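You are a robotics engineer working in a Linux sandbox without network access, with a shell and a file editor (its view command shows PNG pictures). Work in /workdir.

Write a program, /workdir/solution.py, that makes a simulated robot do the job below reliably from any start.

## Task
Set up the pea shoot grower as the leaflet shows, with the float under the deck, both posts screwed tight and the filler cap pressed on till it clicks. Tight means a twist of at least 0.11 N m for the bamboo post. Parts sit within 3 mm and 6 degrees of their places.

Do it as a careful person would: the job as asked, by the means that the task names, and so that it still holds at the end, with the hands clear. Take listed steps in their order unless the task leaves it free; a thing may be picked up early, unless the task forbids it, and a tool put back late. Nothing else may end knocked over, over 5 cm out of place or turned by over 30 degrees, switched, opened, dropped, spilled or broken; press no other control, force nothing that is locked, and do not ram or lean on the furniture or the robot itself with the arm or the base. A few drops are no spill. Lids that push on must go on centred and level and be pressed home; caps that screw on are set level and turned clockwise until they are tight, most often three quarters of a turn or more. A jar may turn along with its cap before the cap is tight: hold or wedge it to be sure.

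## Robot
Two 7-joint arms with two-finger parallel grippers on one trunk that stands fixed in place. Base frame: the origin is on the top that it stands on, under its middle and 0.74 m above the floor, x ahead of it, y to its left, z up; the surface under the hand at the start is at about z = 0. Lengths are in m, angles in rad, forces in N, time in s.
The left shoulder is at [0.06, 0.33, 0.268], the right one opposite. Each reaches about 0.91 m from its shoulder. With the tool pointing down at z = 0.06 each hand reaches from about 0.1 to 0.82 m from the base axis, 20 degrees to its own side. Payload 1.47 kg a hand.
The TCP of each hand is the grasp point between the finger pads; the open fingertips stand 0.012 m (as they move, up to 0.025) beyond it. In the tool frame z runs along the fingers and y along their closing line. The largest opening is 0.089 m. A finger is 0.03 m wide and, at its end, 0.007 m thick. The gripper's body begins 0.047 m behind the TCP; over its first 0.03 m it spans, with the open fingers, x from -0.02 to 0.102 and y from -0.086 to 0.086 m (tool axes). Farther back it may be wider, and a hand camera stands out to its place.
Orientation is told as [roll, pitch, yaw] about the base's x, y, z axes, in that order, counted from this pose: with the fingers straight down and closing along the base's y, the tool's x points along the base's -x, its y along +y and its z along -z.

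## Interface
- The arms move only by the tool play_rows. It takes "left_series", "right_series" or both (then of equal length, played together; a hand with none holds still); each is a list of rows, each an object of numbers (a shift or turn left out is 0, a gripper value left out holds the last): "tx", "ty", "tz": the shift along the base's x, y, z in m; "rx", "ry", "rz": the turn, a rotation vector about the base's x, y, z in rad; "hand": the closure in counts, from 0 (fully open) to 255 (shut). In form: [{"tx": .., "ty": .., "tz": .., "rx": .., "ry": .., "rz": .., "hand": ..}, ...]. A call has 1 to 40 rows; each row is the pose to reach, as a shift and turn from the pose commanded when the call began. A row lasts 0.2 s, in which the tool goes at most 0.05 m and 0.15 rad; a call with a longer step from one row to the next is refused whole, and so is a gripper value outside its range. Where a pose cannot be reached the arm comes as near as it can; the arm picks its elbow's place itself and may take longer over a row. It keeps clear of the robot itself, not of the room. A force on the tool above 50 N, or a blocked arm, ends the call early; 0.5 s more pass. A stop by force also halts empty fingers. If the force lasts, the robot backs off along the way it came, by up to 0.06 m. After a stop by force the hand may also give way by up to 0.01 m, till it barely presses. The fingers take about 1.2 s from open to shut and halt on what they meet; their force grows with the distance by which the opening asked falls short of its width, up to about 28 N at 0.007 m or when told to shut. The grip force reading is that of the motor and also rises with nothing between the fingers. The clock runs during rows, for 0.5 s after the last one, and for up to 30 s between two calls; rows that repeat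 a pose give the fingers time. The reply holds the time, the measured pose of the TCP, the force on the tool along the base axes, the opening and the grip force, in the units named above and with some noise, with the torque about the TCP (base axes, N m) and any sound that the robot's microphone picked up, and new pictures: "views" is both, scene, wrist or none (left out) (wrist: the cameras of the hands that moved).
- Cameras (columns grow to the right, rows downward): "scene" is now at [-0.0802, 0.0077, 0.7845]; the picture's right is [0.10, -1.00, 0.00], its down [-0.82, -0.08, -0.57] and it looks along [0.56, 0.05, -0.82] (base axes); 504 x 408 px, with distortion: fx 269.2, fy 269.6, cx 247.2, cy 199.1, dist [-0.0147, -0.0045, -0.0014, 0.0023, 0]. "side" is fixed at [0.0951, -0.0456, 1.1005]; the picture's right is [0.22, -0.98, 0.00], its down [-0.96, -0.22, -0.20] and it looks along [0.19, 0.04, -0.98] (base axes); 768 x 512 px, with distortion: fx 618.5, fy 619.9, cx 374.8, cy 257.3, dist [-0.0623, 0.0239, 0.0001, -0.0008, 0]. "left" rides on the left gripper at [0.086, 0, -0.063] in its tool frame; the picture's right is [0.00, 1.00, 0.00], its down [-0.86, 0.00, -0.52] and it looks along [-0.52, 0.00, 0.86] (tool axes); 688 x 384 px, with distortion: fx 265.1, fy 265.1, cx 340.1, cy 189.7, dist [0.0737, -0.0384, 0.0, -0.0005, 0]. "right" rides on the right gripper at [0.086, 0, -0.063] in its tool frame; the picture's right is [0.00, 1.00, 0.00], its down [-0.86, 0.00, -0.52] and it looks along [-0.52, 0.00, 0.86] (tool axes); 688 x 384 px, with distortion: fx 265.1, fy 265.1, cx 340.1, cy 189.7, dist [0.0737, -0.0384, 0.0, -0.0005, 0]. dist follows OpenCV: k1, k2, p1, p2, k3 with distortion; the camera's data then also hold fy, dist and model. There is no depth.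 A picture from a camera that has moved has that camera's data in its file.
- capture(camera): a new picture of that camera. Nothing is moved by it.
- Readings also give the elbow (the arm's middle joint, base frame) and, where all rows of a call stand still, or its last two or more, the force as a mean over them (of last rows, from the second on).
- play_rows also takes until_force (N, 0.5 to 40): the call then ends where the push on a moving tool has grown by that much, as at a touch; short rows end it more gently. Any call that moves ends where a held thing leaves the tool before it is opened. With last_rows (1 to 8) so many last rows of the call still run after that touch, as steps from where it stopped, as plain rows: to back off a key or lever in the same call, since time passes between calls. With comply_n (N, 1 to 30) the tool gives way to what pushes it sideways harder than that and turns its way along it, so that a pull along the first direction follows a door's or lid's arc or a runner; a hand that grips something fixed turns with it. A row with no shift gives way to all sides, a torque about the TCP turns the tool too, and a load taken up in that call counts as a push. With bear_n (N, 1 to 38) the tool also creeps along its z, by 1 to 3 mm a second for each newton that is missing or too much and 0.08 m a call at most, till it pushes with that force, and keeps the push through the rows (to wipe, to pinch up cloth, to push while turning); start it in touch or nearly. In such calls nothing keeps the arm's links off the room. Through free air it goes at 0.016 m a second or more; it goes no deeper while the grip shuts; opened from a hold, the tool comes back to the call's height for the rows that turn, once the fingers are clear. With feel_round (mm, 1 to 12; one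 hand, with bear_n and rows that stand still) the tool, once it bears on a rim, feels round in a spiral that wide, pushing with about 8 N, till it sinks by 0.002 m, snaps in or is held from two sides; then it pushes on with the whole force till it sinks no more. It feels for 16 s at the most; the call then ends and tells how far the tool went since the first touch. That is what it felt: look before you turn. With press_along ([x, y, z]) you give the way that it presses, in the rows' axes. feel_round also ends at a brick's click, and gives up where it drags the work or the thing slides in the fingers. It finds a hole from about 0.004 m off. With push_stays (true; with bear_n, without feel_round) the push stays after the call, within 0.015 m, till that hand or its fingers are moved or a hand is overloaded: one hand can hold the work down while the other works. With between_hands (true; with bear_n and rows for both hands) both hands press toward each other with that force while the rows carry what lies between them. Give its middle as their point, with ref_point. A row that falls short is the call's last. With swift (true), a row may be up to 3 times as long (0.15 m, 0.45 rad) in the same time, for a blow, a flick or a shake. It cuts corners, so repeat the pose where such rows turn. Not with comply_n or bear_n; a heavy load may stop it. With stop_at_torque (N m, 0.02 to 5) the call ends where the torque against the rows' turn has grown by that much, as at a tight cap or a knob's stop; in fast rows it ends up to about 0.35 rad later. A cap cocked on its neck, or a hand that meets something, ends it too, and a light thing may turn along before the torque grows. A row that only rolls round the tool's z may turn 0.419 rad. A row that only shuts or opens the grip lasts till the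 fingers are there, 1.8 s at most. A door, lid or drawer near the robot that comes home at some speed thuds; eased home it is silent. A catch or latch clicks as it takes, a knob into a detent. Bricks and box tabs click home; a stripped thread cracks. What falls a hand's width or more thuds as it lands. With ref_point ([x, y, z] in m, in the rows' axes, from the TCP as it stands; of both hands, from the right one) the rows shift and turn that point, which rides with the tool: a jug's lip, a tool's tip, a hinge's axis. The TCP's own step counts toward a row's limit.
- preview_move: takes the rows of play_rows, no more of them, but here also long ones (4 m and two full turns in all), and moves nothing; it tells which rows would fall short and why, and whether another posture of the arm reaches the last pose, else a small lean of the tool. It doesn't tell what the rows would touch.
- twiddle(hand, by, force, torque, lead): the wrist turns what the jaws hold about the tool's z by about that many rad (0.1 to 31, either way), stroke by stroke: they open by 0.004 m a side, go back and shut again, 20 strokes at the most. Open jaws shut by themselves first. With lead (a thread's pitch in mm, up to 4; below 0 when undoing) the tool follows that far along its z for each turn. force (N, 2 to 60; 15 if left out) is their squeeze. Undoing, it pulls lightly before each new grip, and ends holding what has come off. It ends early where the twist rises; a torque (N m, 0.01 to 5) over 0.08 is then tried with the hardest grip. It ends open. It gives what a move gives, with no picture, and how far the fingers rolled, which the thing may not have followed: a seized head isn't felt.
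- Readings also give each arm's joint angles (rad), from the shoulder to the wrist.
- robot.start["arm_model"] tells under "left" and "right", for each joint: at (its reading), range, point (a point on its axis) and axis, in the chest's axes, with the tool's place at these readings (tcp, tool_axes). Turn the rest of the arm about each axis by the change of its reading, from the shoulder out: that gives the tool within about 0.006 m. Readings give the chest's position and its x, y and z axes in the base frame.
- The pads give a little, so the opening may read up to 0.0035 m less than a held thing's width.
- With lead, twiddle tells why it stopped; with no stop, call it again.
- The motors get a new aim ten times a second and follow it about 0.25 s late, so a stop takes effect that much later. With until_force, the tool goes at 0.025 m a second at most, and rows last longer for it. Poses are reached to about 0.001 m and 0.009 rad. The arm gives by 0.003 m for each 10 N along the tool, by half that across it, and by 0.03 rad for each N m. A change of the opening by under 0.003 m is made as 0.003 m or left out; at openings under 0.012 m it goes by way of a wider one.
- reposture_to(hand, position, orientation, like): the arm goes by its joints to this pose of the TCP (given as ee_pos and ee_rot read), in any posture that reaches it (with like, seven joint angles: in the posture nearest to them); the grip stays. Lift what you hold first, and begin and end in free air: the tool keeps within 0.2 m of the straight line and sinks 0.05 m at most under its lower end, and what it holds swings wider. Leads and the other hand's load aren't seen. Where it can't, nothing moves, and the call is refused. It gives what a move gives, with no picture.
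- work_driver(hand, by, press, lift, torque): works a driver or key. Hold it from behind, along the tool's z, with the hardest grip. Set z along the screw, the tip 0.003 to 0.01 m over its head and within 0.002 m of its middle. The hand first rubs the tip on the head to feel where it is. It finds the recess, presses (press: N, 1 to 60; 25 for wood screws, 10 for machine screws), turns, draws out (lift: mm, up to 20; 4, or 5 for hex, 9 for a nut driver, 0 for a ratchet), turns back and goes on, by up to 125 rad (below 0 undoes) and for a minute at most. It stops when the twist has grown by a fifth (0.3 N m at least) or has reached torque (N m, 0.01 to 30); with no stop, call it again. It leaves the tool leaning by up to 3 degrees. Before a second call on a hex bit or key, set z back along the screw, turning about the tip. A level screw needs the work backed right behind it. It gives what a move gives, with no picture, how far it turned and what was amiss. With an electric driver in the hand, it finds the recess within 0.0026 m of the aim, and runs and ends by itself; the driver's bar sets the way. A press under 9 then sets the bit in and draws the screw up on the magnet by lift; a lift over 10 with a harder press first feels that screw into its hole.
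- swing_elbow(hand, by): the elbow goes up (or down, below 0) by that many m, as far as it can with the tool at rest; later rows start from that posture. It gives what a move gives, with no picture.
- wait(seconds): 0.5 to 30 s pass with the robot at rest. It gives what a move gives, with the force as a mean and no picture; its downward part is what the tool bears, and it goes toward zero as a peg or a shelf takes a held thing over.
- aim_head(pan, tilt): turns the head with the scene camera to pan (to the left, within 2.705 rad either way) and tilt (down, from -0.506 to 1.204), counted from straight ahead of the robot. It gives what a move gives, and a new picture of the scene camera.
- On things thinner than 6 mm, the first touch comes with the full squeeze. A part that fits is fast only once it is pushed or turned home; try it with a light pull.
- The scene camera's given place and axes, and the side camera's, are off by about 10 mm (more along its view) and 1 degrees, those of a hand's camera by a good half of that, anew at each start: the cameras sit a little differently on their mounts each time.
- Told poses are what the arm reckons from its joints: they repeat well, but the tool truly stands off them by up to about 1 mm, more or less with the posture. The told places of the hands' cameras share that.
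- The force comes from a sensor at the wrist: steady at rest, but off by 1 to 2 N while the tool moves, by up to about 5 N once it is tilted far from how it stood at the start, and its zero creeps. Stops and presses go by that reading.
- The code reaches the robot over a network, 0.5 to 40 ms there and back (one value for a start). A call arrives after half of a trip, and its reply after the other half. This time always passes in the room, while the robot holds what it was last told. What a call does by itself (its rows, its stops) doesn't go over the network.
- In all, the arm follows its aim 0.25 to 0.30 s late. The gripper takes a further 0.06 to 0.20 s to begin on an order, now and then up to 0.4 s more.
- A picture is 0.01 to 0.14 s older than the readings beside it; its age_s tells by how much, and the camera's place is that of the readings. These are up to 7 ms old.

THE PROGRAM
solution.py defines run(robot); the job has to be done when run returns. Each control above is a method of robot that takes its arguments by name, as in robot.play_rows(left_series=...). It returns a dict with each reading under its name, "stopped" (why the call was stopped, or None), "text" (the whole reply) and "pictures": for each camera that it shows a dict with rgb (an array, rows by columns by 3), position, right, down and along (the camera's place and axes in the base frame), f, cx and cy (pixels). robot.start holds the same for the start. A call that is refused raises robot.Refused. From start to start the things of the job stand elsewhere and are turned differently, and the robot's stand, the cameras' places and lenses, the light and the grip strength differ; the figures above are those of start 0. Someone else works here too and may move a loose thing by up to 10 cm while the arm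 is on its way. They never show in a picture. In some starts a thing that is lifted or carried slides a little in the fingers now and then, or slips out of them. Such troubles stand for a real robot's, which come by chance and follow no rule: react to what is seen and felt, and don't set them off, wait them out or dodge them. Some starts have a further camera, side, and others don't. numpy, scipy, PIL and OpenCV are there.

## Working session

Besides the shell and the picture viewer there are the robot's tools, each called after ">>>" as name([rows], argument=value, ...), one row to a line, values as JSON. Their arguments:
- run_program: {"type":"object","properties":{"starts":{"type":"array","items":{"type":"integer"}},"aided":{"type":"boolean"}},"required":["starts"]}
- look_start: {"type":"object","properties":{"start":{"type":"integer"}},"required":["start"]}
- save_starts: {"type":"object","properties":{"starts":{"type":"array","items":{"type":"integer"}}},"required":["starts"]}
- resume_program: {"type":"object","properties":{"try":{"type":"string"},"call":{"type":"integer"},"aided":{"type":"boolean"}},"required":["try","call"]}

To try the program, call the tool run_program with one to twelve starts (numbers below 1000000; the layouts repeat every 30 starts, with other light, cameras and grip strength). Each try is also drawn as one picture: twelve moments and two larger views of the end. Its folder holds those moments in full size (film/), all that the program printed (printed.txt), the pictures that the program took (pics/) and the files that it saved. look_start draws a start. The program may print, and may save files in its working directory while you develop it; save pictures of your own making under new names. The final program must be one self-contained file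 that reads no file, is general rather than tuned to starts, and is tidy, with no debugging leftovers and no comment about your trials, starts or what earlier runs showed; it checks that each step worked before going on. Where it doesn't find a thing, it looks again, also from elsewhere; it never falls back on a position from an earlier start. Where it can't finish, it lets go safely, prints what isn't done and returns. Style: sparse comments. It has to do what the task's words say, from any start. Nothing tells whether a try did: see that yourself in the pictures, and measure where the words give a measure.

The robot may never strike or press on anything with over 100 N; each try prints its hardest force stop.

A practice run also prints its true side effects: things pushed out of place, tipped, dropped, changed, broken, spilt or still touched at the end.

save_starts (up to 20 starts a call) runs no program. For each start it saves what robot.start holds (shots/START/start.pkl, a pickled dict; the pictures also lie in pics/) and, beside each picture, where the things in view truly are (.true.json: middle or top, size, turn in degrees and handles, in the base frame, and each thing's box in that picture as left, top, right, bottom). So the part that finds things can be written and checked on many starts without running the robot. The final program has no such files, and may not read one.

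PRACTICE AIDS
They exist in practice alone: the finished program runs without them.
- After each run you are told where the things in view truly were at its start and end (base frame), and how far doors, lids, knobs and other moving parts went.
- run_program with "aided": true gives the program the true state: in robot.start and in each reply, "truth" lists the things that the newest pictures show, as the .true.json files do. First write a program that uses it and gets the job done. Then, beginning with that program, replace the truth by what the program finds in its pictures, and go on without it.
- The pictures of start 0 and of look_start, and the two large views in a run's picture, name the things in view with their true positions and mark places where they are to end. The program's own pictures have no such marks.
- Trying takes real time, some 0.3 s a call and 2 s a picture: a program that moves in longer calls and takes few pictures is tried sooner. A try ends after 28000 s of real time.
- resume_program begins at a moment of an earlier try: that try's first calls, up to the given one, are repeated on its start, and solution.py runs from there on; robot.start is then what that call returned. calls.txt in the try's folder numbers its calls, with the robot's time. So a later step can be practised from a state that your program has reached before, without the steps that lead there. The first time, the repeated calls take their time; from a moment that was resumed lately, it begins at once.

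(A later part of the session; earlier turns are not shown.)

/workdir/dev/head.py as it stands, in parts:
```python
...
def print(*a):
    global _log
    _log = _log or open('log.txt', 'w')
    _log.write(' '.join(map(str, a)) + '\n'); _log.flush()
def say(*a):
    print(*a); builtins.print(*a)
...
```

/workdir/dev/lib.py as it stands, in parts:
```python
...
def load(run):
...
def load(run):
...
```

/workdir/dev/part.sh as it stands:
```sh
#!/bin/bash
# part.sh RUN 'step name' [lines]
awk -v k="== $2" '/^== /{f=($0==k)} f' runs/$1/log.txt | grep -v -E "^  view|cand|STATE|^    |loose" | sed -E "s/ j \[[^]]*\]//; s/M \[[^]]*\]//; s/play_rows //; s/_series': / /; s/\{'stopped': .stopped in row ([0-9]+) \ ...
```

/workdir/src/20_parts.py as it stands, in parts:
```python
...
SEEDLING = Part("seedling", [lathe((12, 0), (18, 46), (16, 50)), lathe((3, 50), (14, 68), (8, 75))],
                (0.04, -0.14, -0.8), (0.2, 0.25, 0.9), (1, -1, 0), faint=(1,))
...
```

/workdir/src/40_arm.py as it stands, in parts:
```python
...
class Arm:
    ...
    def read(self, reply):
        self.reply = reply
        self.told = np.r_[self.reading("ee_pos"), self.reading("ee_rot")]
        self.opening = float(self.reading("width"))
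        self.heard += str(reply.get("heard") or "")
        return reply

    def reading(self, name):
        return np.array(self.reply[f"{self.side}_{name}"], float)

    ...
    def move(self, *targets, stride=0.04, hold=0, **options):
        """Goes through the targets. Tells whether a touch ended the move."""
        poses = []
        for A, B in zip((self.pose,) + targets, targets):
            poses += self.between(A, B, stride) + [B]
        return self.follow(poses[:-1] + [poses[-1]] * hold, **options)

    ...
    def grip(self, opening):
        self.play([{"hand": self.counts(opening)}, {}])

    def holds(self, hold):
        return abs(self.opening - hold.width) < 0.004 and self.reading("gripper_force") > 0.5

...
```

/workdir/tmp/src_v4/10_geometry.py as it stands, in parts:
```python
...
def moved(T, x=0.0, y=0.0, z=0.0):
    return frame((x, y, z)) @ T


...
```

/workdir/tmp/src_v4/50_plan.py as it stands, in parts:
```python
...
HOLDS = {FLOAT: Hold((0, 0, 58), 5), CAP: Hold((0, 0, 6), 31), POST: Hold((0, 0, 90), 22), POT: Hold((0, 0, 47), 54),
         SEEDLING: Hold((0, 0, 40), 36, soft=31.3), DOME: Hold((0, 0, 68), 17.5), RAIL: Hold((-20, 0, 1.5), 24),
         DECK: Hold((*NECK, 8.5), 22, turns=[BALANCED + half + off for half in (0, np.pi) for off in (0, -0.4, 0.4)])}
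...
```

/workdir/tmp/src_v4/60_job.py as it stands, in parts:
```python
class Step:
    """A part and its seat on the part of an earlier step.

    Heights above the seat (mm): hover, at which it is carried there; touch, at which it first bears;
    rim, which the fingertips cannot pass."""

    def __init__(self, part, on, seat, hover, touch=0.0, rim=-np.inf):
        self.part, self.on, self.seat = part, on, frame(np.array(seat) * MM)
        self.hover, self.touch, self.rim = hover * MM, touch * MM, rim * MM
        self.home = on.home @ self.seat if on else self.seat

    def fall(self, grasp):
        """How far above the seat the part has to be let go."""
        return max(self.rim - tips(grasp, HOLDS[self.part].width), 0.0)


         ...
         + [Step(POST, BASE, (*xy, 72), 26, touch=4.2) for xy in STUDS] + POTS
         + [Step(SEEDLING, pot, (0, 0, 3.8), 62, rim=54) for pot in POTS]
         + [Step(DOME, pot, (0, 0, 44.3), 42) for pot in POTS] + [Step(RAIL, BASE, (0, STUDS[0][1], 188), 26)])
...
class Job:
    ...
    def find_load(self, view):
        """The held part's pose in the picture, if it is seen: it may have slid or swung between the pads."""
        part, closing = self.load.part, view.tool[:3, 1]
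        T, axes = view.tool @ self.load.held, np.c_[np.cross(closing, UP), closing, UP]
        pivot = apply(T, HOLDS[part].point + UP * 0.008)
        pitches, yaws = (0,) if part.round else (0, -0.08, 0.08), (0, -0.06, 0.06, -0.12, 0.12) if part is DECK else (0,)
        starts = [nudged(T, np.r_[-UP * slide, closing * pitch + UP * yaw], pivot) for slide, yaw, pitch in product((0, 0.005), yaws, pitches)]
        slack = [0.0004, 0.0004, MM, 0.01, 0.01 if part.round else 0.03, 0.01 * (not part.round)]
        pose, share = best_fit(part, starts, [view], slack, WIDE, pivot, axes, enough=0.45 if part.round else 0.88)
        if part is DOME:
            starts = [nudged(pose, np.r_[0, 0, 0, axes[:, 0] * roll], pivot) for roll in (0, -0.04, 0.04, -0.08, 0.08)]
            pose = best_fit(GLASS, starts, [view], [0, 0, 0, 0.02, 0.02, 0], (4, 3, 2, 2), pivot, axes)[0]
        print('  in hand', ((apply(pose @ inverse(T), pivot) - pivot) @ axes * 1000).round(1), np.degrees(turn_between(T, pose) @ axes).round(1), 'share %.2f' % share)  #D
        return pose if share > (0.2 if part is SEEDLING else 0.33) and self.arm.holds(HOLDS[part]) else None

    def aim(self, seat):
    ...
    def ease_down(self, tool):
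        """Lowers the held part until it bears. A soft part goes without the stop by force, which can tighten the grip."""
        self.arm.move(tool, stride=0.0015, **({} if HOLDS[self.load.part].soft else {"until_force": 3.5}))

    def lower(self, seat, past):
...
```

```bash
cd /workdir; bash dev/part.sh 030_start128 seedling 70
```

```text
== seedling
  plan 1.24 right [192.6 -130.9 66.3 y -120.0 tilt 8.47,14.66] [355.4 44.9 109.6 | yaw -123.4 tilt 9.32,14.14]
#140 t473 right 17 -> [0.1923, -0.1312, 0.1269] [0.0, -0.299, -2.1] F [0.52, -0.23, -1.0]  w 0.0502 0.0 
  close look [191.6 -135.6 3.4 y 0.0 tilt 0.00,0.00] share 0.98 colour 0.28 moved 1.5
#141 t474 right 1 -> [0.1932, -0.1319, 0.1151] [0.0, -0.299, -2.1] F [0.2, -0.5, -0.2]  w 0.0502 0.0 
#142 t477 right 13, uf4 -> [0.1936, -0.1323, 0.0655] [-0.002, -0.298, -2.101] F [0.2, -0.6, -0.3]  w 0.0502 0.0 
#143 t478 right 2 -> [0.1935, -0.1322, 0.0656] [-0.002, -0.298, -2.093] F [0.04, -0.75, 0.21]  w 0.034 6.2 
#144 t484 right 24 -> [0.3547, 0.0444, 0.1531] [0.005, -0.304, -2.159] F [0.41, -0.38, -0.68]  w 0.034 6.0 
  in hand [ 0. -0.  0.] [ 0. -0. -0.] share 0.69
  track trough [297.8 93.0 0.4 y 146.7 tilt 0.00,0.00] share 0.87 moved 0.6
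  track deck [0.2 -0.9 -0.0 y -0.2 tilt 0.00,0.00] share 0.67 moved 0.8
  track pot [1.0 -1.0 0.0 y -0.0 tilt 0.00,0.00] share 0.99 moved 1.2
#145 t485 right 1 -> [0.3568, 0.0438, 0.1541] [-0.002, -0.296, -2.157] F [0.0, -0.4, -0.5]  w 0.034 5.9 
#146 t491 right 30 -> [0.357, 0.0435, 0.1102] [-0.002, -0.298, -2.157] F [0.2, -0.4, -0.5]  w 0.034 5.7 
  lowered to [0.0 -0.1 0.5 y -150.2 tilt 0.06,-0.07]
#147 t492 right 2 -> [0.357, 0.0435, 0.1102] [-0.009, -0.292, -2.155] F [0.21, -0.4, -0.2]  w 0.037 0.0 
#148 t494 right 2 -> [0.3571, 0.0435, 0.1102] [-0.009, -0.292, -2.155] F [0.18, -0.47, -0.13]  w 0.0439 0.0 
#149 t496 right 8 -> [0.3569, 0.0437, 0.1868] [-0.009, -0.292, -2.155] F [0.04, -0.87, -0.41]  w 0.0439 0.0 
  track trough [297.6 93.1 0.4 y 146.7 tilt 0.00,0.00] share 0.98 moved 0.2
  track deck [0.4 -0.8 -0.0 y -0.2 tilt 0.00,0.00] share 0.76 moved 0.2
  track pot [-0.1 -1.1 0.0 y -0.0 tilt 0.00,0.00] share 1.00 moved 1.1
  CHECK flat [-0.7 1.7 0.0 y 0.0 tilt 0.00,0.00] share 0.53 colour 0.20
== seedling
  plan 0.88 right [193.5 -218.3 67.2 y -135.0 tilt 6.05,6.05] [291.5 83.2 108.6 | yaw -123.5 tilt 4.73,7.14]
#151 t500 right 18 -> [0.1928, -0.2196, 0.1258] [0.003, -0.153, -2.362] F [0.54, -0.31, -0.86]  w 0.0502 0.1 
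  close look [192.9 -220.5 3.6 y 0.0 tilt 0.00,0.00] share 0.98 colour 0.31 moved 1.2
#152 t501 right 1 -> [0.1938, -0.2194, 0.1134] [0.003, -0.155, -2.362] F [0.2, -0.5, -0.2]  w 0.0502 0.0 
#153 t504 right 12, uf4 -> [0.1939, -0.2194, 0.0665] [0.0, -0.143, -2.36] F [0.0, -0.8, -0.2]  w 0.0502 0.1 
#154 t505 right 2 -> [0.194, -0.2193, 0.0667] [0.0, -0.143, -2.36] F [-0.13, -0.74, 0.18]  w 0.0343 6.1 
#155 t510 right 21 -> [0.2909, 0.0825, 0.1543] [0.003, -0.15, -2.163] F [0.19, -0.66, -0.53]  w 0.0343 6.0 
  in hand [ 0.1 -0.   0.4] [ 0.  -0.1 -0. ] share 0.58
  track trough [297.9 93.3 0.1 y 146.8 tilt 0.00,0.00] share 0.90 moved 0.4
  track deck [0.6 -0.9 -0.0 y -0.2 tilt 0.00,0.00] share 0.70 moved 0.3
  track pot [-0.8 0.4 0.0 y -0.0 tilt 0.00,0.00] share 1.00 moved 0.4
#156 t511 right 1 -> [0.2917, 0.0837, 0.1551] [0.004, -0.15, -2.161] F [0.1, -0.7, -0.4]  w 0.0343 6.3 
#157 t518 right 32 -> [0.2914, 0.083, 0.1087] [-0.004, -0.133, -2.161] F [0.1, -0.8, -0.2]  w 0.0343 6.3 
  lowered to [0.0 -0.6 1.0 y -135.2 tilt -0.19,0.50]
#158 t519 right 2 -> [0.2914, 0.083, 0.1087] [-0.004, -0.133, -2.161] F [0.06, -0.89, 0.0]  w 0.0373 0.0 
#159 t520 right 2 -> [0.2914, 0.083, 0.1087] [-0.004, -0.133, -2.161] F [0.02, -0.93, 0.06]  w 0.0439 0.0 
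#160 t522 right 7 -> [0.2917, 0.0825, 0.1828] [-0.004, -0.133, -2.161] F [0.04, -0.7, -0.05]  w 0.0439 0.0 
  track trough [297.9 93.6 0.1 y 146.8 tilt 0.00,0.00] share 0.90 moved 0.2
  track deck [0.7 -0.8 -0.0 y -0.2 tilt 0.00,0.00] share 0.65 moved 0.1
  track pot [-0.9 0.5 0.0 y -0.0 tilt 0.00,0.00] share 1.00 moved 0.2
  CHECK flat [-0.3 -0.1 0.0 y 0.0 tilt 0.00,0.00] share 0.81 colour 0.30
== seedling
  plan 1.25 right [198.0 -304.8 66.3 y 180.0 tilt 16.93,-0.00] [229.0 129.5 109.7 | yaw -123.4 tilt 9.31,14.14]
#162 t526 right 19 -> [0.1969, -0.3059, 0.1264] [0.0, -0.307, 3.14] F [0.27, -0.85, -0.9]  w 0.0502 0.0 
  close look [194.1 -306.5 3.5 y 0.0 tilt 0.00,0.00] share 0.97 colour 0.35 moved 1.8
#163 t527 right 1 -> [0.198, -0.3065, 0.1146] [-0.002, -0.298, 3.14] F [-0.1, -0.5, -0.3]  w 0.0502 0.1 
#164 t530 right 13, uf4 -> [0.1982, -0.306, 0.0653] [-0.002, -0.298, 3.14] F [0.0, -0.7, -0.1]  w 0.0502 0.1 
#165 t532 right 2 -> [0.1982, -0.306, 0.0654] [-0.002, -0.298, 3.14] F [-0.12, -0.71, 0.07]  w 0.0343 6.0 
#166 t538 right 30 -> [0.2284, 0.1291, 0.1525] [0.0, -0.3, -2.161] F [0.18, -0.53, -0.9]  w 0.0343 5.8 
  in hand [0.1 0.1 0.3] [ 0.1 -0.1  0. ] share 0.59
  track trough [297.8 93.5 0.0 y 146.7 tilt 0.00,0.00] share 0.80 moved 0.1
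  track deck [1.1 -0.8 -0.0 y -0.2 tilt 0.00,0.00] share 0.68 moved 0.4
  track pot [-1.0 -0.5 0.0 y -0.0 tilt 0.00,0.00] share 0.98 moved 0.2
#167 t539 right 1 -> [0.2275, 0.1284, 0.1537] [0.0, -0.3, -2.161] F [0.1, -0.6, -0.6]  w 0.0343 5.3 
#168 t547 right 30 -> [0.2272, 0.1291, 0.11] [0.0, -0.299, -2.152] F [0.1, -0.7, -0.4]  w 0.0317 16.2 
  lowered to [0.6 -0.1 0.7 y -89.7 tilt 0.18,-0.11]
#169 t548 right 2 -> [0.2272, 0.1291, 0.11] [0.0, -0.299, -2.152] F [0.06, -0.77, -0.23]  w 0.0363 0.0 
#170 t549 right 2 -> [0.2272, 0.1291, 0.1099] [0.0, -0.299, -2.152] F [0.07, -0.79, -0.23]  w 0.0436 0.2 
#171 t551 right 8 -> [0.2275, 0.1286, 0.1864] [0.0, -0.299, -2.152] F [0.22, -0.81, -0.18]  w 0.0436 0.1 
  track trough [298.0 93.6 -0.1 y 146.7 tilt 0.00,0.00] share 0.93 moved 0.2
  track deck [1.3 -0.8 -0.0 y -0.2 tilt 0.00,0.00] share 0.65 moved 0.2
  track pot [-1.0 -0.6 0.0 y -0.0 tilt 0.00,0.00] share 1.00 moved 0.1
  CHECK flat [0.1 0.5 0.0 y 0.0 tilt 0.00,0.00] share 0.38 colour 0.36
```

```bash
cd /workdir; cat > tmp/sd.py <<'E'
import re,os,sys,numpy as np
num=lambda s:np.array(re.findall(r'-?\d+\.?\d*(?:e-?\d+)?',s),float)
rows=[]
for run in sorted(os.listdir('runs')):
    if run[:3] not in sys.argv[1:]: continue
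    sec=None; calls=[]; k=0
    for l in open(f'runs/{run}/log.txt'):
        if l.startswith('=='): sec=l[3:].strip(); calls=[]; k+=sec=='seedling'
        if sec!='seedling': continue
        m=re.match(r"#(\d+) t(\d+) play_rows (\{.*?\}) -> (\[.*?\]) (\[.*?\]) F (\[.*?\]) M (\[.*?\]) w (\S+) (\S+) j (\[.*?\])(.*)",l)
        if m: calls.append(dict(n=int(m[1]),o=m[3],p=num(m[4]),r=num(m[5]),F=num(m[6]),M=num(m[7]),w=float(m[8]),g=float(m[9]),x=m[11]))
        if 'lowered to' in l:
            a,b,c=calls[-3:]
            lean=np.arccos(np.cos(c['r'][0])*np.cos(c['r'][1]))
            rows.append((run,k,c['n'],lean,c['p'][2],a['w'],a['g'],b['w'],b['g'],c['w'],c['g'],c['F']-b['F'],'stop' if 'stopped' in c['x'] else '',num(l)[:3],c['o']))
for r in rows:
    ev=abs(r[9]-r[5])>0.0006
    if ev or '-a' in sys.argv: print('*' if ev else ' ',r[0],r[1],r[2],'lean %.2f z %.1f'%(r[3],r[4]*1000),'%.1f/%.0f %.1f/%.0f %.1f/%.0f'%(r[5]*1e3,r[6],r[7]*1e3,r[8],r[9]*1e3,r[10]),r[11].round(1),r[12],r[13])
print(len(rows))
E
python3 tmp/sd.py 029 030 -a
```

```text
  029_start100 1 172 lean 0.30 z 108.8 33.8/6 33.8/6 33.8/6 [ 0.  -0.1  1. ] stop [ 0.3 -0.6  0.3]
  029_start100 2 183 lean 0.15 z 107.6 33.8/6 33.8/6 33.8/6 [ 0.   0.1 -0.2]  [-0.4  0.5  0.3]
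  029_start100 3 194 lean 0.30 z 108.9 33.8/6 33.8/5 33.8/5 [-0.1 -0.1 -0.1]  [-0.3 -0.3  0.2]
  029_start101 1 140 lean 0.30 z 108.6 34.4/5 34.4/6 34.4/5 [ 0.2 -0.1  0. ]  [ 0.2  0.2 -0. ]
  029_start101 2 152 lean 0.15 z 106.7 34.0/5 34.0/5 34.0/5 [0.1 0.1 0.2]  [-1.  -0.2 -0.4]
  029_start101 3 163 lean 0.30 z 109.6 34.0/5 34.0/6 34.0/6 [ 0.1 -0.1 -0.1]  [-0.5  0.   0.4]
  029_start102 1 149 lean 0.30 z 109.0 33.9/6 33.9/6 33.9/6 [-0.1  0.5  0.3]  [ 0.1 -0.2  0. ]
  029_start102 2 160 lean 0.15 z 107.3 33.9/6 33.9/6 33.9/5 [0.  0.2 1.1]  [ 0.1 -0.3  0.1]
* 029_start102 3 171 lean 0.29 z 108.7 33.9/7 33.9/7 30.0/21 [0.6 0.  0.3] stop [ 0.8 -0.8  0.5]
  029_start103 1 154 lean 0.30 z 108.8 34.5/6 34.5/6 34.5/6 [ 0.1 -0.3  0.5] stop [-0.5  0.7  0.1]
  029_start103 2 165 lean 0.15 z 107.7 34.5/5 34.5/5 34.5/5 [-0.2 -0.4 -0.2]  [ 0.  -0.2  0.1]
  029_start103 3 176 lean 0.30 z 108.9 34.5/6 34.5/5 34.5/6 [ 0.2  0.  -0.1]  [-0.4  1.   0.6]
  029_start104 1 140 lean 0.29 z 109.1 33.9/7 33.9/7 33.9/6 [0.1 0.3 0.7] stop [ 0.1 -0.   0.5]
  029_start104 2 151 lean 0.30 z 109.2 33.9/6 33.9/6 33.9/5 [-0.3  0.2  0.1]  [0.  0.1 0.1]
  029_start104 3 162 lean 0.30 z 109.2 33.9/6 33.9/6 33.9/6 [-0.1 -0.3  0.9]  [ 0.3 -0.4  0.5]
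  029_start105 1 140 lean 0.30 z 109.1 34.4/6 34.4/6 34.4/6 [0.2 0.1 0. ]  [-0.7  0.1  0.6]
  029_start105 2 151 lean 0.15 z 107.3 34.4/6 34.4/6 34.4/7 [-0.1 -0.2  0.2]  [-0.6  0.1 -1. ]
  029_start105 3 162 lean 0.30 z 108.1 34.4/6 34.4/6 34.4/6 [ 0.2  0.1 -0.2]  [ 0.4  0.5 -0.8]
  029_start106 1 149 lean 0.30 z 109.1 34.6/5 34.6/6 34.6/6 [-0.1 -0.2  1.8]  [-0.7 -0.6  0.6]
  029_start106 2 160 lean 0.15 z 107.8 34.6/6 34.6/6 34.6/6 [0.  0.  0.6]  [0.3 0.1 0.9]
  029_start106 3 171 lean 0.29 z 110.2 34.6/6 34.6/6 34.6/6 [-0.1 -0.2  0.4]  [-0.2 -0.4  1.4]
  029_start107 1 139 lean 0.30 z 109.4 34.4/5 34.4/5 34.4/5 [0.3 0.  1.7] stop [-0.   0.2  0.7]
  029_start107 2 150 lean 0.15 z 107.8 34.4/5 34.4/6 34.4/5 [-0.1 -0.4  0.2]  [-0.3 -0.2  0.4]
  029_start107 3 161 lean 0.30 z 109.4 34.4/5 34.4/5 34.4/5 [-0.4  0.1  0.4]  [0.2 0.2 0.5]
  029_start108 1 140 lean 0.30 z 108.7 34.6/6 34.6/6 34.6/5 [ 0.  -0.2  0.2]  [-0.   0.3  0. ]
  029_start108 2 151 lean 0.15 z 107.6 34.6/5 34.6/5 34.6/5 [0.  0.4 0.4]  [ 0.5 -0.9  0.4]
* 029_start108 3 162 lean 0.30 z 108.8 33.9/5 33.9/5 32.6/14 [0.4 0.  1.1] stop [-0.9  0.8  0. ]
  029_start110 1 140 lean 0.30 z 109.1 34.4/6 34.4/6 34.4/5 [-0.4  0.1  0.7] stop [-0.1 -0.1  0.3]
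  029_start110 2 151 lean 0.15 z 107.4 34.4/5 34.4/6 34.0/5 [ 0.2 -0.1  0.9]  [1.3 0.5 0. ]
  029_start110 3 162 lean 0.31 z 109.0 34.0/6 34.0/6 34.0/7 [ 0.1 -0.1  0.7]  [0.1 0.5 0.4]
  029_start111 1 146 lean 0.29 z 109.1 34.0/4 34.0/4 34.0/4 [-0.5 -0.8  2.9]  [-0.8 -0.4  0.4]
  029_start111 2 157 lean 0.15 z 107.8 34.3/5 34.3/6 34.3/6 [ 0.3 -0.2  0.5] stop [-0.2 -0.4  1. ]
* 029_start111 3 168 lean 0.31 z 109.3 34.0/6 34.0/5 32.1/14 [-0.2  0.2  1. ] stop [-0.4 -0.1  0.9]
  030_start112 1 147 lean 0.29 z 109.9 34.3/6 34.3/6 34.3/6 [0.2 0.4 0.3]  [ 0.4 -0.2  0.1]
  030_start112 2 158 lean 0.15 z 107.9 33.9/6 33.9/6 33.9/6 [ 0.1 -0.1  0. ]  [ 0.4 -0.7 -0.5]
  030_start112 3 169 lean 0.30 z 109.2 34.3/6 34.3/5 34.3/6 [ 0.2 -0.5  1.5]  [ 0.   0.3 -0.2]
  030_start113 1 154 lean 0.30 z 109.3 34.0/6 34.0/7 34.0/6 [0.1 0.1 0. ]  [ 0.2 -0.1 -0.1]
  030_start113 2 165 lean 0.15 z 108.4 34.3/8 34.3/7 34.3/7 [-0.2 -0.1  0.2]  [-1.  -0.3  0.1]
  030_start113 3 176 lean 0.30 z 109.5 34.0/7 34.0/7 34.0/7 [-0.5  0.2  0.2]  [-0.4 -0.3  0.1]
  030_start114 1 150 lean 0.30 z 108.9 34.3/7 34.3/7 34.3/6 [0.1 0.5 0.8]  [ 0.   0.3 -0.5]
  030_start114 2 168 lean 0.29 z 110.1 34.3/6 34.3/6 34.3/7 [ 0.1  0.1 -0.2]  [ 0.4 -0.1  0.1]
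  030_start115 1 145 lean 0.30 z 109.5 33.9/6 33.9/6 33.9/6 [0.1 0.5 0.1]  [0.  0.5 0.3]
  030_start115 2 156 lean 0.15 z 107.5 34.5/6 34.5/5 34.5/6 [ 0.6 -0.1  0.8]  [ 0.3  0.1 -0.7]
  030_start115 3 168 lean 0.29 z 109.1 33.9/5 33.9/6 33.9/6 [ 0.  -0.1  0. ]  [ 0.3  0.6 -0.4]
  030_start116 1 145 lean 0.30 z 110.2 34.3/6 34.3/5 34.3/6 [0.1 0.  0.2]  [-0.1 -0.   0.5]
  030_start116 2 156 lean 0.15 z 108.3 34.3/6 34.3/5 34.3/6 [0.4 0.  0.2]  [-0.2 -0.4 -0.3]
  030_start116 3 167 lean 0.30 z 109.3 34.1/5 34.1/5 34.1/4 [ 0.  -0.1  0.3]  [ 0.2  0.3 -0.3]
  030_start117 1 182 lean 0.30 z 109.4 34.0/7 34.0/6 34.0/6 [-0.3 -0.1  0.1]  [0.1 0.2 0.1]
  030_start117 2 193 lean 0.15 z 108.1 34.4/6 34.4/7 34.4/7 [-0.4 -0.1 -0.1]  [ 0.5  0.3 -0.2]
  030_start117 3 204 lean 0.29 z 109.9 34.0/5 34.0/5 34.0/5 [-0.1  0.1  0.1]  [ 1.2 -0.   0.1]
  030_start118 1 148 lean 0.31 z 109.3 34.3/5 34.3/5 34.3/5 [-0.4  0.   0.3]  [-0.3 -0.   0.2]
  030_start118 2 174 lean 0.15 z 107.7 33.7/6 33.7/6 33.7/6 [0.2 0.  0. ]  [-0.4 -0.1  0.1]
  030_start118 3 185 lean 0.30 z 109.2 34.0/6 34.0/6 34.0/6 [ 0.  -0.4  0.8]  [-0.1 -0.7 -0.2]
  030_start119 1 143 lean 0.30 z 110.3 34.3/6 34.3/6 34.3/6 [0.1 0.  0.4]  [-0.4  1.   0.5]
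  030_start119 2 154 lean 0.15 z 108.5 34.0/8 34.0/7 34.0/8 [ 0.   0.1 -0.1]  [-1.   0.6  0.3]
  030_start119 3 165 lean 0.30 z 109.6 34.0/6 34.0/5 34.0/5 [-0.3  0.   0.2]  [ 0.2 -0.5  0. ]
* 030_start120 1 144 lean 0.29 z 108.9 34.0/8 34.0/8 32.8/0 [0.  0.7 0. ]  [ 0.3  0.  -0.2]
  030_start120 2 156 lean 0.15 z 108.0 34.0/7 34.0/6 34.0/7 [-0.2 -0.2  0. ]  [0.1 0.2 0.2]
  030_start120 3 167 lean 0.30 z 109.0 34.4/6 34.4/6 34.4/6 [-0.2 -0.3  0.8]  [-0.6  0.3 -0.2]
  030_start127 1 163 lean 0.30 z 109.5 33.9/6 33.9/6 33.9/6 [0.  0.4 0.4]  [-0.2  0.3 -0.3]
  030_start127 2 174 lean 0.30 z 109.3 33.9/6 33.9/6 33.9/6 [0.1 0.2 0. ]  [-0.2  0.8 -0.6]
  030_start127 3 185 lean 0.30 z 109.8 34.4/5 34.4/6 34.4/6 [-0.1  0.   0. ]  [ 0.7  0.  -0.1]
  030_start128 1 146 lean 0.30 z 110.2 34.0/6 34.0/6 34.0/6 [0.2 0.  0. ]  [ 0.  -0.1  0.5]
  030_start128 2 157 lean 0.13 z 108.7 34.3/6 34.3/6 34.3/6 [ 0.  -0.1  0.2]  [ 0.  -0.6  1. ]
* 030_start128 3 168 lean 0.30 z 110.0 34.3/6 34.3/5 31.7/16 [ 0.  -0.1  0.2]  [ 0.6 -0.1  0.7]
  030_start139 1 165 lean 0.30 z 109.0 34.3/4 34.3/5 34.3/4 [0.  0.2 0.3]  [ 0.4 -0.5 -0.7]
  030_start139 2 176 lean 0.15 z 107.9 34.0/5 34.0/4 34.0/5 [-0.7  0.1  0.2]  [ 0.   0.5 -0.3]
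  030_start139 3 187 lean 0.30 z 109.6 34.3/5 34.3/5 34.3/5 [-0.1 -0.3  0.1]  [-0.8 -0.2 -0.3]
68
```

```bash
cd /workdir; cat dev/build.py; ls dev tmp | head -120 | tr '\n' ' '; sed -n 165,170p runs/030_start128/calls.txt | cut -c1-200
```

```text
import sys, glob, re
src = [open(f).read() for f in sorted(glob.glob('/workdir/src/*.py'))]
if len(sys.argv) > 1 and sys.argv[1] == 'final':
    text = ''.join(l for l in ''.join(src).splitlines(True) if not l.rstrip().endswith('#D'))
else:
    text = src[0] + open('/workdir/dev/head.py').read() + ''.join(src[1:])
    if len(sys.argv) > 1: text += '\n\n' + open(sys.argv[1]).read()
    text += '''

_run = run
def run(robot):
    t0 = time.time()
    try:
        _run(Spy(robot))
    except Exception:
        say(traceback.format_exc())
    finally:
        pickle.dump(_shots, open('shots.pkl', 'wb')); say('real %.0f cpu %.0f' % (time.time() - t0, time.process_time()))
'''
open('/workdir/solution.py', 'w').write(text)
compile(text, 'solution.py', 'exec')
dev: ba1.py ba2.py base.py build.py cam.py col.py final.py fing.py fing2.py head.py kin.py lib.py log.sh meas.py mont.py offs.py part.sh rect.py sum.py truth.py  tmp: a.png acc.py an28.py b.png c.png c1.py c2.py c3.py c4.py c5.py c6.py c7.py c8.py c9.py cands.pkl capdome.pkl col.pkl col.py d.png dg.py dry.py e1.py e2.py ih.py m1.py m2.py m3.py m4.py m5.py m6.py mounts.pkl o29.py pm.py rk.py rk2.py rk3.py sd.py side0.png side1.png side2.png side3.png side4.png src_v1 src_v2 src_v3 src_v4 sv.py sv2.py sv3.py t1.py t2.py t3.py t4.py t5.py tail_drop.py tail_soft.py tot.py v1.py v114.py v2.py v3.py v4.py v68.py 165 531.8 s play_rows
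166 538.5 s play_rows
167 539.2 s play_rows
168 547.1 s play_rows
169 548.1 s play_rows
170 549.2 s play_rows
```

```bash
cd /workdir; cat > tmp/tail_rim.py <<'E'
def run(robot):
    arm = Arm(robot, "right")
    def rep(tag): say(tag, 'z %.1f' % (arm.told[2] * 1000), 'w %.1f' % (arm.opening * 1000), arm.reading("gripper_force"), arm.reading("contact_force"), arm.reading("torque"))
    def to(z, stride=0.0015):
        arm.move(moved(arm.pose, z=round(z - arm.told[2], 3)), stride=stride, hold=2)
    for k in range(3):
        to(0.125); to(0.113); rep('high')
    for z in np.arange(0.112, 0.1065, -0.001):
        to(z); rep('step')
    to(0.112); rep('up')
    arm.grip(0.037); arm.grip(0.044); to(0.19, 0.02)
E
python3 dev/build.py tmp/tail_rim.py
```

```text
(no output)
```

>>> resume_program(try="030_start128", call=167)

```text
start 128: the program ran to its end; ended at 564 s after 11 calls; force stops 0; side effects: grow pot is still touched; grow plug is still touched; picture: runs/031_start128/film.png
truly, at the start (base frame, m): grower trough middle [0.289, 0.079, 0.043], turned 147.0 degrees; water float middle [0.199, 0.344, 0.045], turned -89.0 degrees; pot deck middle [0.398, 0.381, 0.031], turned -90.0 degrees; plant pot middle [0.295, -0.135, 0.032], turned -89.0 degrees; seedling middle [0.19, -0.137, 0.041], turned -89.0 degrees; seedling dome middle [0.4, -0.134, 0.043], turned -89.0 degrees; plant pot middle [0.297, -0.22, 0.032], turned -89.0 degrees; seedling middle [0.192, -0.222, 0.041], turned -89.0 degrees; seedling dome middle [0.402, -0.219, 0.043], turned -89.0 degrees; plant pot middle [0.298, -0.305, 0.032], turned -89.0 degrees; seedling middle [0.193, -0.307, 0.041], turned -89.0 degrees; seedling dome middle [0.403, -0.304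, 0.043], turned -89.0 degrees; bamboo rail middle [0.294, 0.38, 0.018], turned -89.0 degrees; filler cap middle [0.199, 0.284, 0.012], turned -89.0 degrees; bamboo post middle [0.198, 0.474, 0.07], turned -89.0 degrees; bamboo post middle [0.198, 0.409, 0.07], turned -89.0 degrees
truly, at the end (base frame, m): grower trough middle [0.289, 0.08, 0.043], turned 147.0 degrees; water float middle [0.283, 0.14, 0.049], turned -93.0 degrees; pot deck middle [0.297, 0.093, 0.075], turned 147.0 degrees; plant pot middle [0.355, 0.039, 0.053], turned -122.0 degrees; seedling middle [0.356, 0.038, 0.066], turned -91.0 degrees; seedling dome middle [0.4, -0.134, 0.043], turned -89.0 degrees; plant pot middle [0.29, 0.081, 0.053], turned -62.0 degrees; seedling middle [0.29, 0.08, 0.066], turned -78.0 degrees; seedling dome middle [0.402, -0.219, 0.043], turned -89.0 degrees; plant pot middle [0.224, 0.124, 0.053], turned -17.0 degrees; seedling middle [0.225, 0.123, 0.066], turned -33.0 degrees; seedling dome middle [0.403, -0.304, 0.043], turned -89.0 degrees; bamboo rail middle [0.293, 0.38, 0.018], turned -89.0 degrees; filler cap middle [0.347, 0.098, 0.084], turned -122.0 degrees; bamboo post middle [0.174, 0.087, 0.138], turned 150.0 degrees; bamboo post middle [0.341, -0.023, 0.138], turned -159.0 degrees
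high z 113.5 w 34.3 5.7 [ 0.1 -0.6 -0.3] [ 0.07  0.01 -0.03]
high z 112.6 w 34.3 6.2 [ 0.5 -0.6 -0.6] [ 0.04  0.06 -0.04]
high z 112.5 w 34.3 5.6 [ 0.3 -0.6 -0.6] [ 0.06  0.03 -0.03]
step z 111.2 w 34.3 6.2 [ 0.2 -0.6 -0.5] [ 0.05  0.02 -0.02]
step z 111.2 w 34.3 5.7 [ 0.2 -0.7 -0.6] [ 0.05  0.03 -0.02]
step z 110.0 w 34.3 5.7 [ 0.1 -0.7 -0.6] [ 0.06  0.02 -0.03]
step z 109.7 w 33.3 4.4 [ 0.2 -0.7  0. ] [ 0.05  0.   -0.03]
Traceback (most recent call last):
  File "solution.py", line 1261, in run
    _run(Spy(robot))
    ~~~~^^^^^^^^^^^^
  File "solution.py", line 1252, in run
    to(z); rep('step')
    ~~^^^
  File "solution.py", line 1248, in to
    arm.move(moved(arm.pose, z=round(z - arm.told[2], 3)), stride=stride, hold=2)
    ~~~~~~~~^^^^^^^^^^^^^^^^^^^^^^^^^^^^^^^^^^^^^^^^^^^^^^^^^^^^^^^^^^^^^^^^^^^^^
  File "solution.py", line 643, in move
    return self.follow(poses[:-1] + [poses[-1]] * hold, **options)
           ~~~~~~~~~~~^^^^^^^^^^^^^^^^^^^^^^^^^^^^^^^^^^^^^^^^^^^^
  File "solution.py", line 632, in follow
    if self.play(rows, **({"views": views} if views and not poses else {}), **options):
       ~~~~~~~~~^^^^^^^^^^^^^^^^^^^^^^^^^^^^^^^^^^^^^^^^^^^^^^^^^^^^^^^^^^^^^^^^^^^^^^
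  File "solution.py", line 622, in play
    raise Failed(stopped)
<run_path>.Failed: stopped in row 4 (right hand): the held thing left the tool; the commanded pose is now the measured one

real 31 cpu 1
```

```bash
cd /workdir; python3 - <<'E'
p='src/60_job.py'; s=open(p).read()
s=s.replace("62, rim=54)","64, rim=56.5)")
s=s.replace('''        """Lowers the held part until it bears. A soft part goes without the stop by force, which can tighten the grip."""
        self.arm.move(tool, stride=0.0015, **({} if HOLDS[self.load.part].soft else {"until_force": 3.5}))
''','''        self.arm.move(tool, stride=0.0015, until_force=3.5)
''')
s=s.replace("rim, which the fingertips cannot pass.","rim, which the fingertips have to stay above.")
s=s.replace('''        return pose if share > (0.2 if part is SEEDLING else 0.33) and self.arm.holds(HOLDS[part]) else None
''','''        if not self.arm.holds(HOLDS[part]):
            return None
        return pose if share > 0.33 else T if part is SEEDLING else None
''')
open(p,'w').write(s)
E
bash dev/part.sh 030_start117 deck 110
```

```text
== deck
  plan 1.53 left [407.7 445.8 57.3 y 37.4 tilt 6.80,5.20] [294.0 65.1 100.6 | yaw 140.6 tilt -6.61,5.44]
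#39 t98 left 12 -> [0.4084, 0.4459, 0.0926] [0.005, 0.148, 0.656] F [0.19, -0.18, 0.18]  w 0.0363 0.0 
  close look [435.4 406.0 21.5 y -90.8 tilt -0.33,-0.06] share 0.93 colour 0.67 moved 1.0
#40 t99 left 1 -> [0.4087, 0.4461, 0.0801] [-0.007, 0.145, 0.645] F [-0.1, -0.4, 0.4]  w 0.0363 0.1 
#41 t101 left 6, uf4 -> [0.4079, 0.4471, 0.0574] [-0.007, 0.145, 0.645] F [0.1, -0.5, 0.5]  w 0.0363 0.1 
#42 t102 left 2 -> [0.4078, 0.4472, 0.0573] [-0.007, 0.145, 0.655] F [0.1, -0.45, 0.52]  w 0.0237 27.6 
#43 t107 left 23 -> [0.2941, 0.0651, 0.1359] [0.002, 0.152, 2.447] F [0.32, -0.32, -1.29]  w 0.0237 27.0 
  in hand [-0.4  0.3 -0.2] [-0.1  0.1 -0. ] share 0.90
  track trough [327.2 101.6 0.0 y 12.4 tilt 0.00,0.00] share 0.12 moved 0.0
#44 t108 left 1 -> [0.2945, 0.0652, 0.1367] [0.003, 0.152, 2.458] F [0.0, -0.2, -1.4]  w 0.0237 26.9 
#45 t114 left 28, uf3.5 -> [0.2952, 0.0653, 0.1034] [-0.014, 0.154, 2.455] F [-0.1, -0.3, 0.1]  w 0.0237 27.2 STOP 26 the force on the tool 
  lowered to [1.3 -0.1 2.6 y 0.0 tilt -0.71,-0.20]
#46 t115 left 3 -> [0.2953, 0.0652, 0.1035] [-0.012, 0.15, 2.458] F [-0.13, -0.5, 0.07]  w 0.0237 26.9 
  in hand [ 0.  -0.1  0.4] [-0.9  0.8 -0.2] share 0.66
  highest 7.8
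#47 t117 left 6 -> [0.2944, 0.0652, 0.1362] [-0.005, 0.149, 2.457] F [0.17, -0.22, -1.5]  w 0.0237 26.6 
  in hand [-0.1 -0.   0.3] [-0.8  1.8 -0.2] share 0.89
  track trough [327.2 101.7 0.0 y 12.4 tilt 0.00,0.00] share 0.57 moved 0.0
#48 t118 left 1 -> [0.2969, 0.0652, 0.1367] [0.011, 0.124, 2.468] F [0.0, -0.4, -1.4]  w 0.0237 27.0 
#49 t124 left 28, uf3.5 -> [0.297, 0.0653, 0.1035] [0.002, 0.124, 2.463] F [-0.3, -0.2, 0.6]  w 0.0237 26.8 STOP 26 the force on the tool 
  lowered to [0.8 -0.2 3.4 y 0.1 tilt -0.66,-0.18]
#50 t125 left 6 -> [0.2965, 0.0654, 0.1362] [0.01, 0.119, 2.456] F [0.06, -0.29, -1.23]  w 0.0237 27.0 
  in hand [0.1 0.  0.2] [-0.5  2.6  0.1] share 0.89
  track trough [327.2 101.7 0.0 y 12.4 tilt 0.00,0.00] share 0.43 moved 0.0
#51 t126 left 3 -> [0.2956, 0.0646, 0.1367] [0.022, 0.073, 2.466] F [-0.08, -0.18, -1.15]  w 0.0237 26.7 
  in hand [0. 0. 0.] [-0.  0. -0.] share 0.88
  track trough [327.2 101.6 0.0 y 12.4 tilt 0.00,0.00] share 0.50 moved 0.0
#52 t128 left 1 -> [0.2945, 0.0643, 0.1371] [0.024, 0.073, 2.457] F [0.0, -0.3, -1.2]  w 0.0237 27.2 
#53 t133 left 28, uf3.5 -> [0.295, 0.0643, 0.1063] [0.03, 0.075, 2.463] F [0.4, -1.2, -0.6]  w 0.0237 27.4 STOP 24 the force on the tool 
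  lowered to [0.4 -0.7 5.1 y 0.1 tilt 0.30,0.43]
#54 t134 left 1 -> [0.2944, 0.0644, 0.1075] [0.011, 0.07, 2.461] F [-0.1, -0.2, -1.0]  w 0.0237 27.0 
#55 t135 left 9, uf3.5 -> [0.2949, 0.0635, 0.1064] [0.013, 0.07, 2.463] F [0.0, 0.4, 0.3]  w 0.0237 26.8 STOP 3 the force on the tool 
  lowered to [0.2 0.3 6.1 y 0.1 tilt -0.28,-0.40]
#56 t136 left 1 -> [0.2947, 0.0644, 0.1071] [0.019, 0.078, 2.459] F [0.4, -1.0, -1.5]  w 0.0237 27.3 
#57 t137 left 8, uf3.5 -> [0.295, 0.0642, 0.106] [0.023, 0.072, 2.459] F [0.4, -0.2, -0.1]  w 0.0237 26.7 STOP 4 the force on the tool 
  lowered to [-0.1 -0.6 5.2 y -0.1 tilt 0.09,0.05]
#58 t139 left 6 -> [0.2946, 0.0649, 0.137] [0.021, 0.074, 2.459] F [-0.01, -0.28, -1.12]  w 0.0237 26.8 
  in hand [ 0.  -0.2 -0.3] [ 1.3 -0.7 -0.2] share 0.86
  track trough [327.2 101.7 0.0 y 12.4 tilt 0.00,0.00] share 0.33 moved 0.0
#59 t140 left 1 -> [0.2959, 0.0653, 0.1386] [0.003, 0.078, 2.457] F [0.1, -0.4, -1.1]  w 0.0237 26.7 
#60 t145 left 29, uf3.5 -> [0.2951, 0.0667, 0.1061] [0.003, 0.084, 2.468] F [-0.1, -0.3, -1.2]  w 0.0237 26.7 STOP 24 the force on the tool 
  lowered to [-0.2 0.8 5.0 y 0.3 tilt 0.17,0.02]
#61 t147 left 6 -> [0.2948, 0.0663, 0.1374] [0.003, 0.084, 2.468] F [-0.13, -0.1, -1.45]  w 0.0237 27.4 
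  in hand [-0.2  0.1  0.8] [-1.9 -2.5 -0.6] share 0.88
  track trough [327.2 101.7 0.0 y 12.4 tilt 0.00,0.00] share 0.22 moved 0.0
#62 t148 left 3 -> [0.2953, 0.066, 0.1355] [0.028, 0.126, 2.47] F [0.14, -0.53, -1.21]  w 0.0237 27.3 
  in hand [ 0.   0.  -0.1] [-0.1  0.  -0. ] share 0.90
  track trough [327.2 101.7 0.0 y 12.4 tilt 0.00,0.00] share 0.36 moved 0.0
#63 t149 left 1 -> [0.2953, 0.0636, 0.1362] [0.037, 0.131, 2.482] F [0.0, -0.3, -1.2]  w 0.0237 27.1 
#64 t154 left 28, uf3.5 -> [0.2961, 0.0642, 0.1079] [0.038, 0.131, 2.482] F [-0.2, 0.1, 0.4]  w 0.0237 26.8 STOP 22 the force on the tool 
  lowered to [0.3 0.1 7.4 y 0.3 tilt 0.05,0.32]
#65 t155 left 1 -> [0.295, 0.0653, 0.1089] [0.04, 0.131, 2.47] F [-0.9, -1.1, -1.3]  w 0.0237 26.9 
#66 t156 left 10, uf3.5 -> [0.2949, 0.065, 0.1079] [0.04, 0.129, 2.47] F [-0.3, -0.3, -1.1]  w 0.0237 26.7 STOP 4 the force on the tool 
  lowered to [-0.1 -0.5 7.3 y -0.4 tilt 0.21,0.30]
#67 t157 left 5 -> [0.2949, 0.0652, 0.1354] [0.04, 0.131, 2.468] F [-0.03, -0.32, -1.23]  w 0.0237 27.2 
deck: it does not go onto its seat
#68 t162 left 21 -> [0.4079, 0.4469, 0.0824] [-0.004, 0.143, 0.658] F [-0.3, -0.7, -0.6]  w 0.0237 26.7 
#69 t167 left 18, uf3.5 -> [0.4076, 0.4471, 0.0565] [-0.011, 0.147, 0.658] F [0.2, -0.6, 0.7]  w 0.0237 26.6 STOP 18 the force on the tool 
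#70 t168 left 2 -> [0.4076, 0.4471, 0.0565] [-0.011, 0.147, 0.658] F [-0.15, -0.58, 0.64]  w 0.03 0.0 
#71 t169 left 6 -> [0.4073, 0.447, 0.1078] [-0.012, 0.147, 0.658] F [-0.31, -0.55, 0.53]  w 0.03 0.0 
#72 t174 left 21 -> [0.4019, 0.3297, 0.2801] [0.002, 0.004, 2.894] F [-0.27, -0.23, -0.05]  w 0.0888 0.0 
#73 t178 left 14 -> [0.3302, 0.3297, 0.2797] [-0.005, 0.396, 1.569] F [0.49, -1.36, 0.31]  w 0.0888 0.1 
#75 t184 left 8 -> [0.3177, 0.1459, 0.1735] [0.003, 0.499, 1.787] F [0.72, -2.0, 0.21]  w 0.0888 0.1 
  track trough [327.4 101.8 0.5 y 12.6 tilt 0.00,0.00] share 0.90 moved 0.3
  plan 2.25 left [406.2 446.7 57.6 y -121.8 tilt 4.51,7.28] [293.8 64.3 100.6 | yaw -16.4 tilt -8.22,2.41]
#77 t190 left 23 -> [0.4075, 0.4466, 0.0929] [0.005, -0.146, -2.126] F [0.02, -0.43, 0.28]  w 0.0363 0.0 
  close look [433.9 404.7 21.7 y -92.9 tilt 0.42,-0.04] share 0.86 colour 0.71 moved 0.7
#78 t190 left 1 -> [0.4071, 0.4466, 0.081] [-0.003, -0.155, -2.124] F [-0.2, -0.7, 0.5]  w 0.0363 0.0 
#79 t192 left 7, uf4 -> [0.4076, 0.4462, 0.0569] [-0.003, -0.157, -2.124] F [-0.3, -0.6, 0.3]  w 0.0363 0.0 
#80 t194 left 2 -> [0.4088, 0.4466, 0.0571] [-0.005, -0.155, -2.124] F [-0.23, -0.55, 0.64]  w 0.0241 26.7 
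#81 t200 left 27 -> [0.3392, 0.215, 0.1465] [-0.002, -0.153, 1.468] F [-0.7, 0.3, -1.4]  w 0.0241 27.2 
#82 t204 left 19 -> [0.295, 0.0638, 0.1363] [-0.002, -0.153, -0.29] F [0.03, -0.17, -1.62]  w 0.0241 26.8 
  in hand [-0.7  0.1 -0.2] [ 0.6  0.4 -0.5] share 0.78
  track trough [327.4 101.8 0.1 y 12.6 tilt 0.00,0.00] share 0.75 moved 0.0
#83 t206 left 1 -> [0.295, 0.0639, 0.1365] [-0.011, -0.157, -0.27] F [0.0, -0.1, -1.4]  w 0.0241 26.9 
#84 t212 left 28, uf3.5 -> [0.2948, 0.0631, 0.101] [-0.007, -0.157, -0.271] F [-0.1, 0.3, 0.1]  w 0.0241 26.9 STOP 27 the force on the tool 
  lowered to [-0.3 -0.3 0.3 y 0.2 tilt -0.02,-0.16]
#85 t213 left 3 -> [0.2948, 0.063, 0.101] [-0.007, -0.157, -0.271] F [-0.13, 0.18, -0.35]  w 0.0241 26.6 
  in hand [-0.1  0.1  0.1] [-0.  -0.1 -0.1] share 0.78
  highest 0.4
#86 t214 left 2 -> [0.2946, 0.0636, 0.1009] [-0.011, -0.161, -0.271] F [-0.16, -0.12, -0.33]  w 0.0303 0.1 
#87 t216 left 6 -> [0.2946, 0.0638, 0.1512] [-0.011, -0.161, -0.271] F [-0.21, -0.08, -0.54]  w 0.0303 0.0 
#89 t221 left 21 -> [0.3186, 0.1458, 0.1739] [-0.003, 0.499, 1.789] F [0.63, -1.48, 0.31]  w 0.0888 0.0 
  track trough [326.9 101.8 0.2 y 12.5 tilt 0.00,0.00] share 0.87 moved 0.6
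  track deck [1.0 -0.5 0.1 y 0.1 tilt -0.00,-0.20] share 0.95 moved 1.3
  track trough [326.9 101.8 0.2 y 12.5 tilt 0.00,0.00] share 0.88 moved 0.0
  CHECK flat [1.0 -0.5 0.0 y 0.1 tilt 0.00,0.00] share 0.94 colour 0.73
```

```bash
cd /workdir; grep -E "^== |track trough|^dome|^deck|twiddle" runs/030_start117/log.txt | sed -E 's/ tilt[^]]*//; s/#([0-9]+) t([0-9]+) twiddle.*(fingers rolled[^,]*).*/TW \1 \3/' | awk '{printf "%s;", $0} /==/{print ""}' | sed 's/  track trough//g; s/share //g; s/moved/m/g; s/| yaw//g' | cut -c1-420
```

```text
== float;
 [327.0 101.7 0.1  12.6] 0.96 m 0.4; [326.7 101.1 0.9  12.5] 0.90 m 0.7; [327.2 101.6 0.5  12.4] 0.97 m 0.7; [327.2 101.6 0.5  12.4] 0.97 m 0.0;== deck;
 [327.2 101.6 0.0  12.4] 0.12 m 0.0; [327.2 101.7 0.0  12.4] 0.57 m 0.0; [327.2 101.7 0.0  12.4] 0.43 m 0.0; [327.2 101.6 0.0  12.4] 0.50 m 0.0; [327.2 101.7 0.0  12.4] 0.33 m 0.0; [327.2 101.7 0.0  12.4] 0.22 m 0.0; [327.2 101.7 0.0  12.4] 0.36 m 0.0;deck: it does not go onto its seat; [327.4 101.8 0.5  12.6] 0.90 m 0.3; [327.4 101.8 0.1  12.6] 0.75 m 0.0; [326.9 101.8 0.2  12.5] 0.87 m 0.6; [326.9 101.8 0.2  12.5] 
 [326.0 102.2 0.5  12.5] 0.72 m 0.9; [326.6 102.0 0.5  12.5] 0.82 m 0.6; [326.1 100.9 0.2  12.4] 0.94 m 1.2; [325.8 100.9 0.0  12.4] 0.95 m 0.3;== post;
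 [326.7 101.5 -0.0  12.6] 0.97 m 1.1; [327.0 101.7 0.0  12.5] 1.00 m 0.3; [327.1 101.0 0.1  12.4] 0.99 m 0.7;TW 121 fingers rolled': 18.727; [327.3 104.7 0.1  11.4] 0.90 m 3.8;== post;
 [326.7 104.5 -0.3  11.2] 0.97 m 0.7; [326.1 103.8 0.5  11.2] 0.94 m 0.9; [325.8 103.6 0.1  11.1] 0.99 m 0.4; [325.9 104.0 -0.0  10.9] 0.79 m 0.4;TW 139 fingers rolled': 18.57; [326.3 103.8 0.4  11.0] 0.99 m 0.4;== pot;
 [325.8 104.8 0.5  11.3] 0.92 m 1.2; [325.1 105.7 0.5  11.2] 0.86 m 1.1; [324.3 106.4 0.1  11.1] 0.90 m 1.1;== pot;
 [323.5 106.9 -0.5  11.0] 0.88 m 0.9; [323.7 107.4 -0.4  10.9] 0.75 m 0.5;== pot;
 [324.1 105.7 -0.0  10.8] 0.53 m 1.7; [325.0 104.0 0.3  11.1] 0.67 m 2.0;== seedling;
 [325.0 104.0 0.1  11.2] 0.81 m 0.1; [324.6 104.1 0.3  11.2] 0.98 m 0.4;== seedling;
 [325.5 104.3 0.4  11.1] 0.74 m 0.9; [325.0 104.6 0.4  11.0] 0.99 m 0.6;== seedling;
 [326.6 106.0 0.6  11.0] 0.72 m 2.1; [326.2 106.8 0.1  11.0] 0.79 m 0.9;== dome;
 [325.8 105.0 0.4  11.2] 0.89 m 1.9; [325.2 105.1 0.3  11.3] 0.93 m 0.6;== dome;
 [323.6 103.9 -0.1  11.2] 0.86 m 2.0; [323.6 103.8 -0.1  11.1] 0.94 m 0.1;== dome;
 [323.8 104.3 -0.1  11.1] 0.29 m 0.5;dome: its seat is not to be seen; [325.8 105.1 0.4  11.4] 0.89 m 2.6; [326.1 105.7 0.1  11.2] 0.53 m 0.7; [326.2 106.2 0.1  10.8] 0.48 m 0.6;== rail;
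 [326.3 104.5 -0.0  11.3] 0.92 m 1.2; [326.4 104.3 0.3  11.3] 0.87 m 0.3; [326.4 104.0 0.0  11.0] 1.00 m 0.3; [326.6 104.0 -0.1  11.0] 0.87 m 0.2;
```

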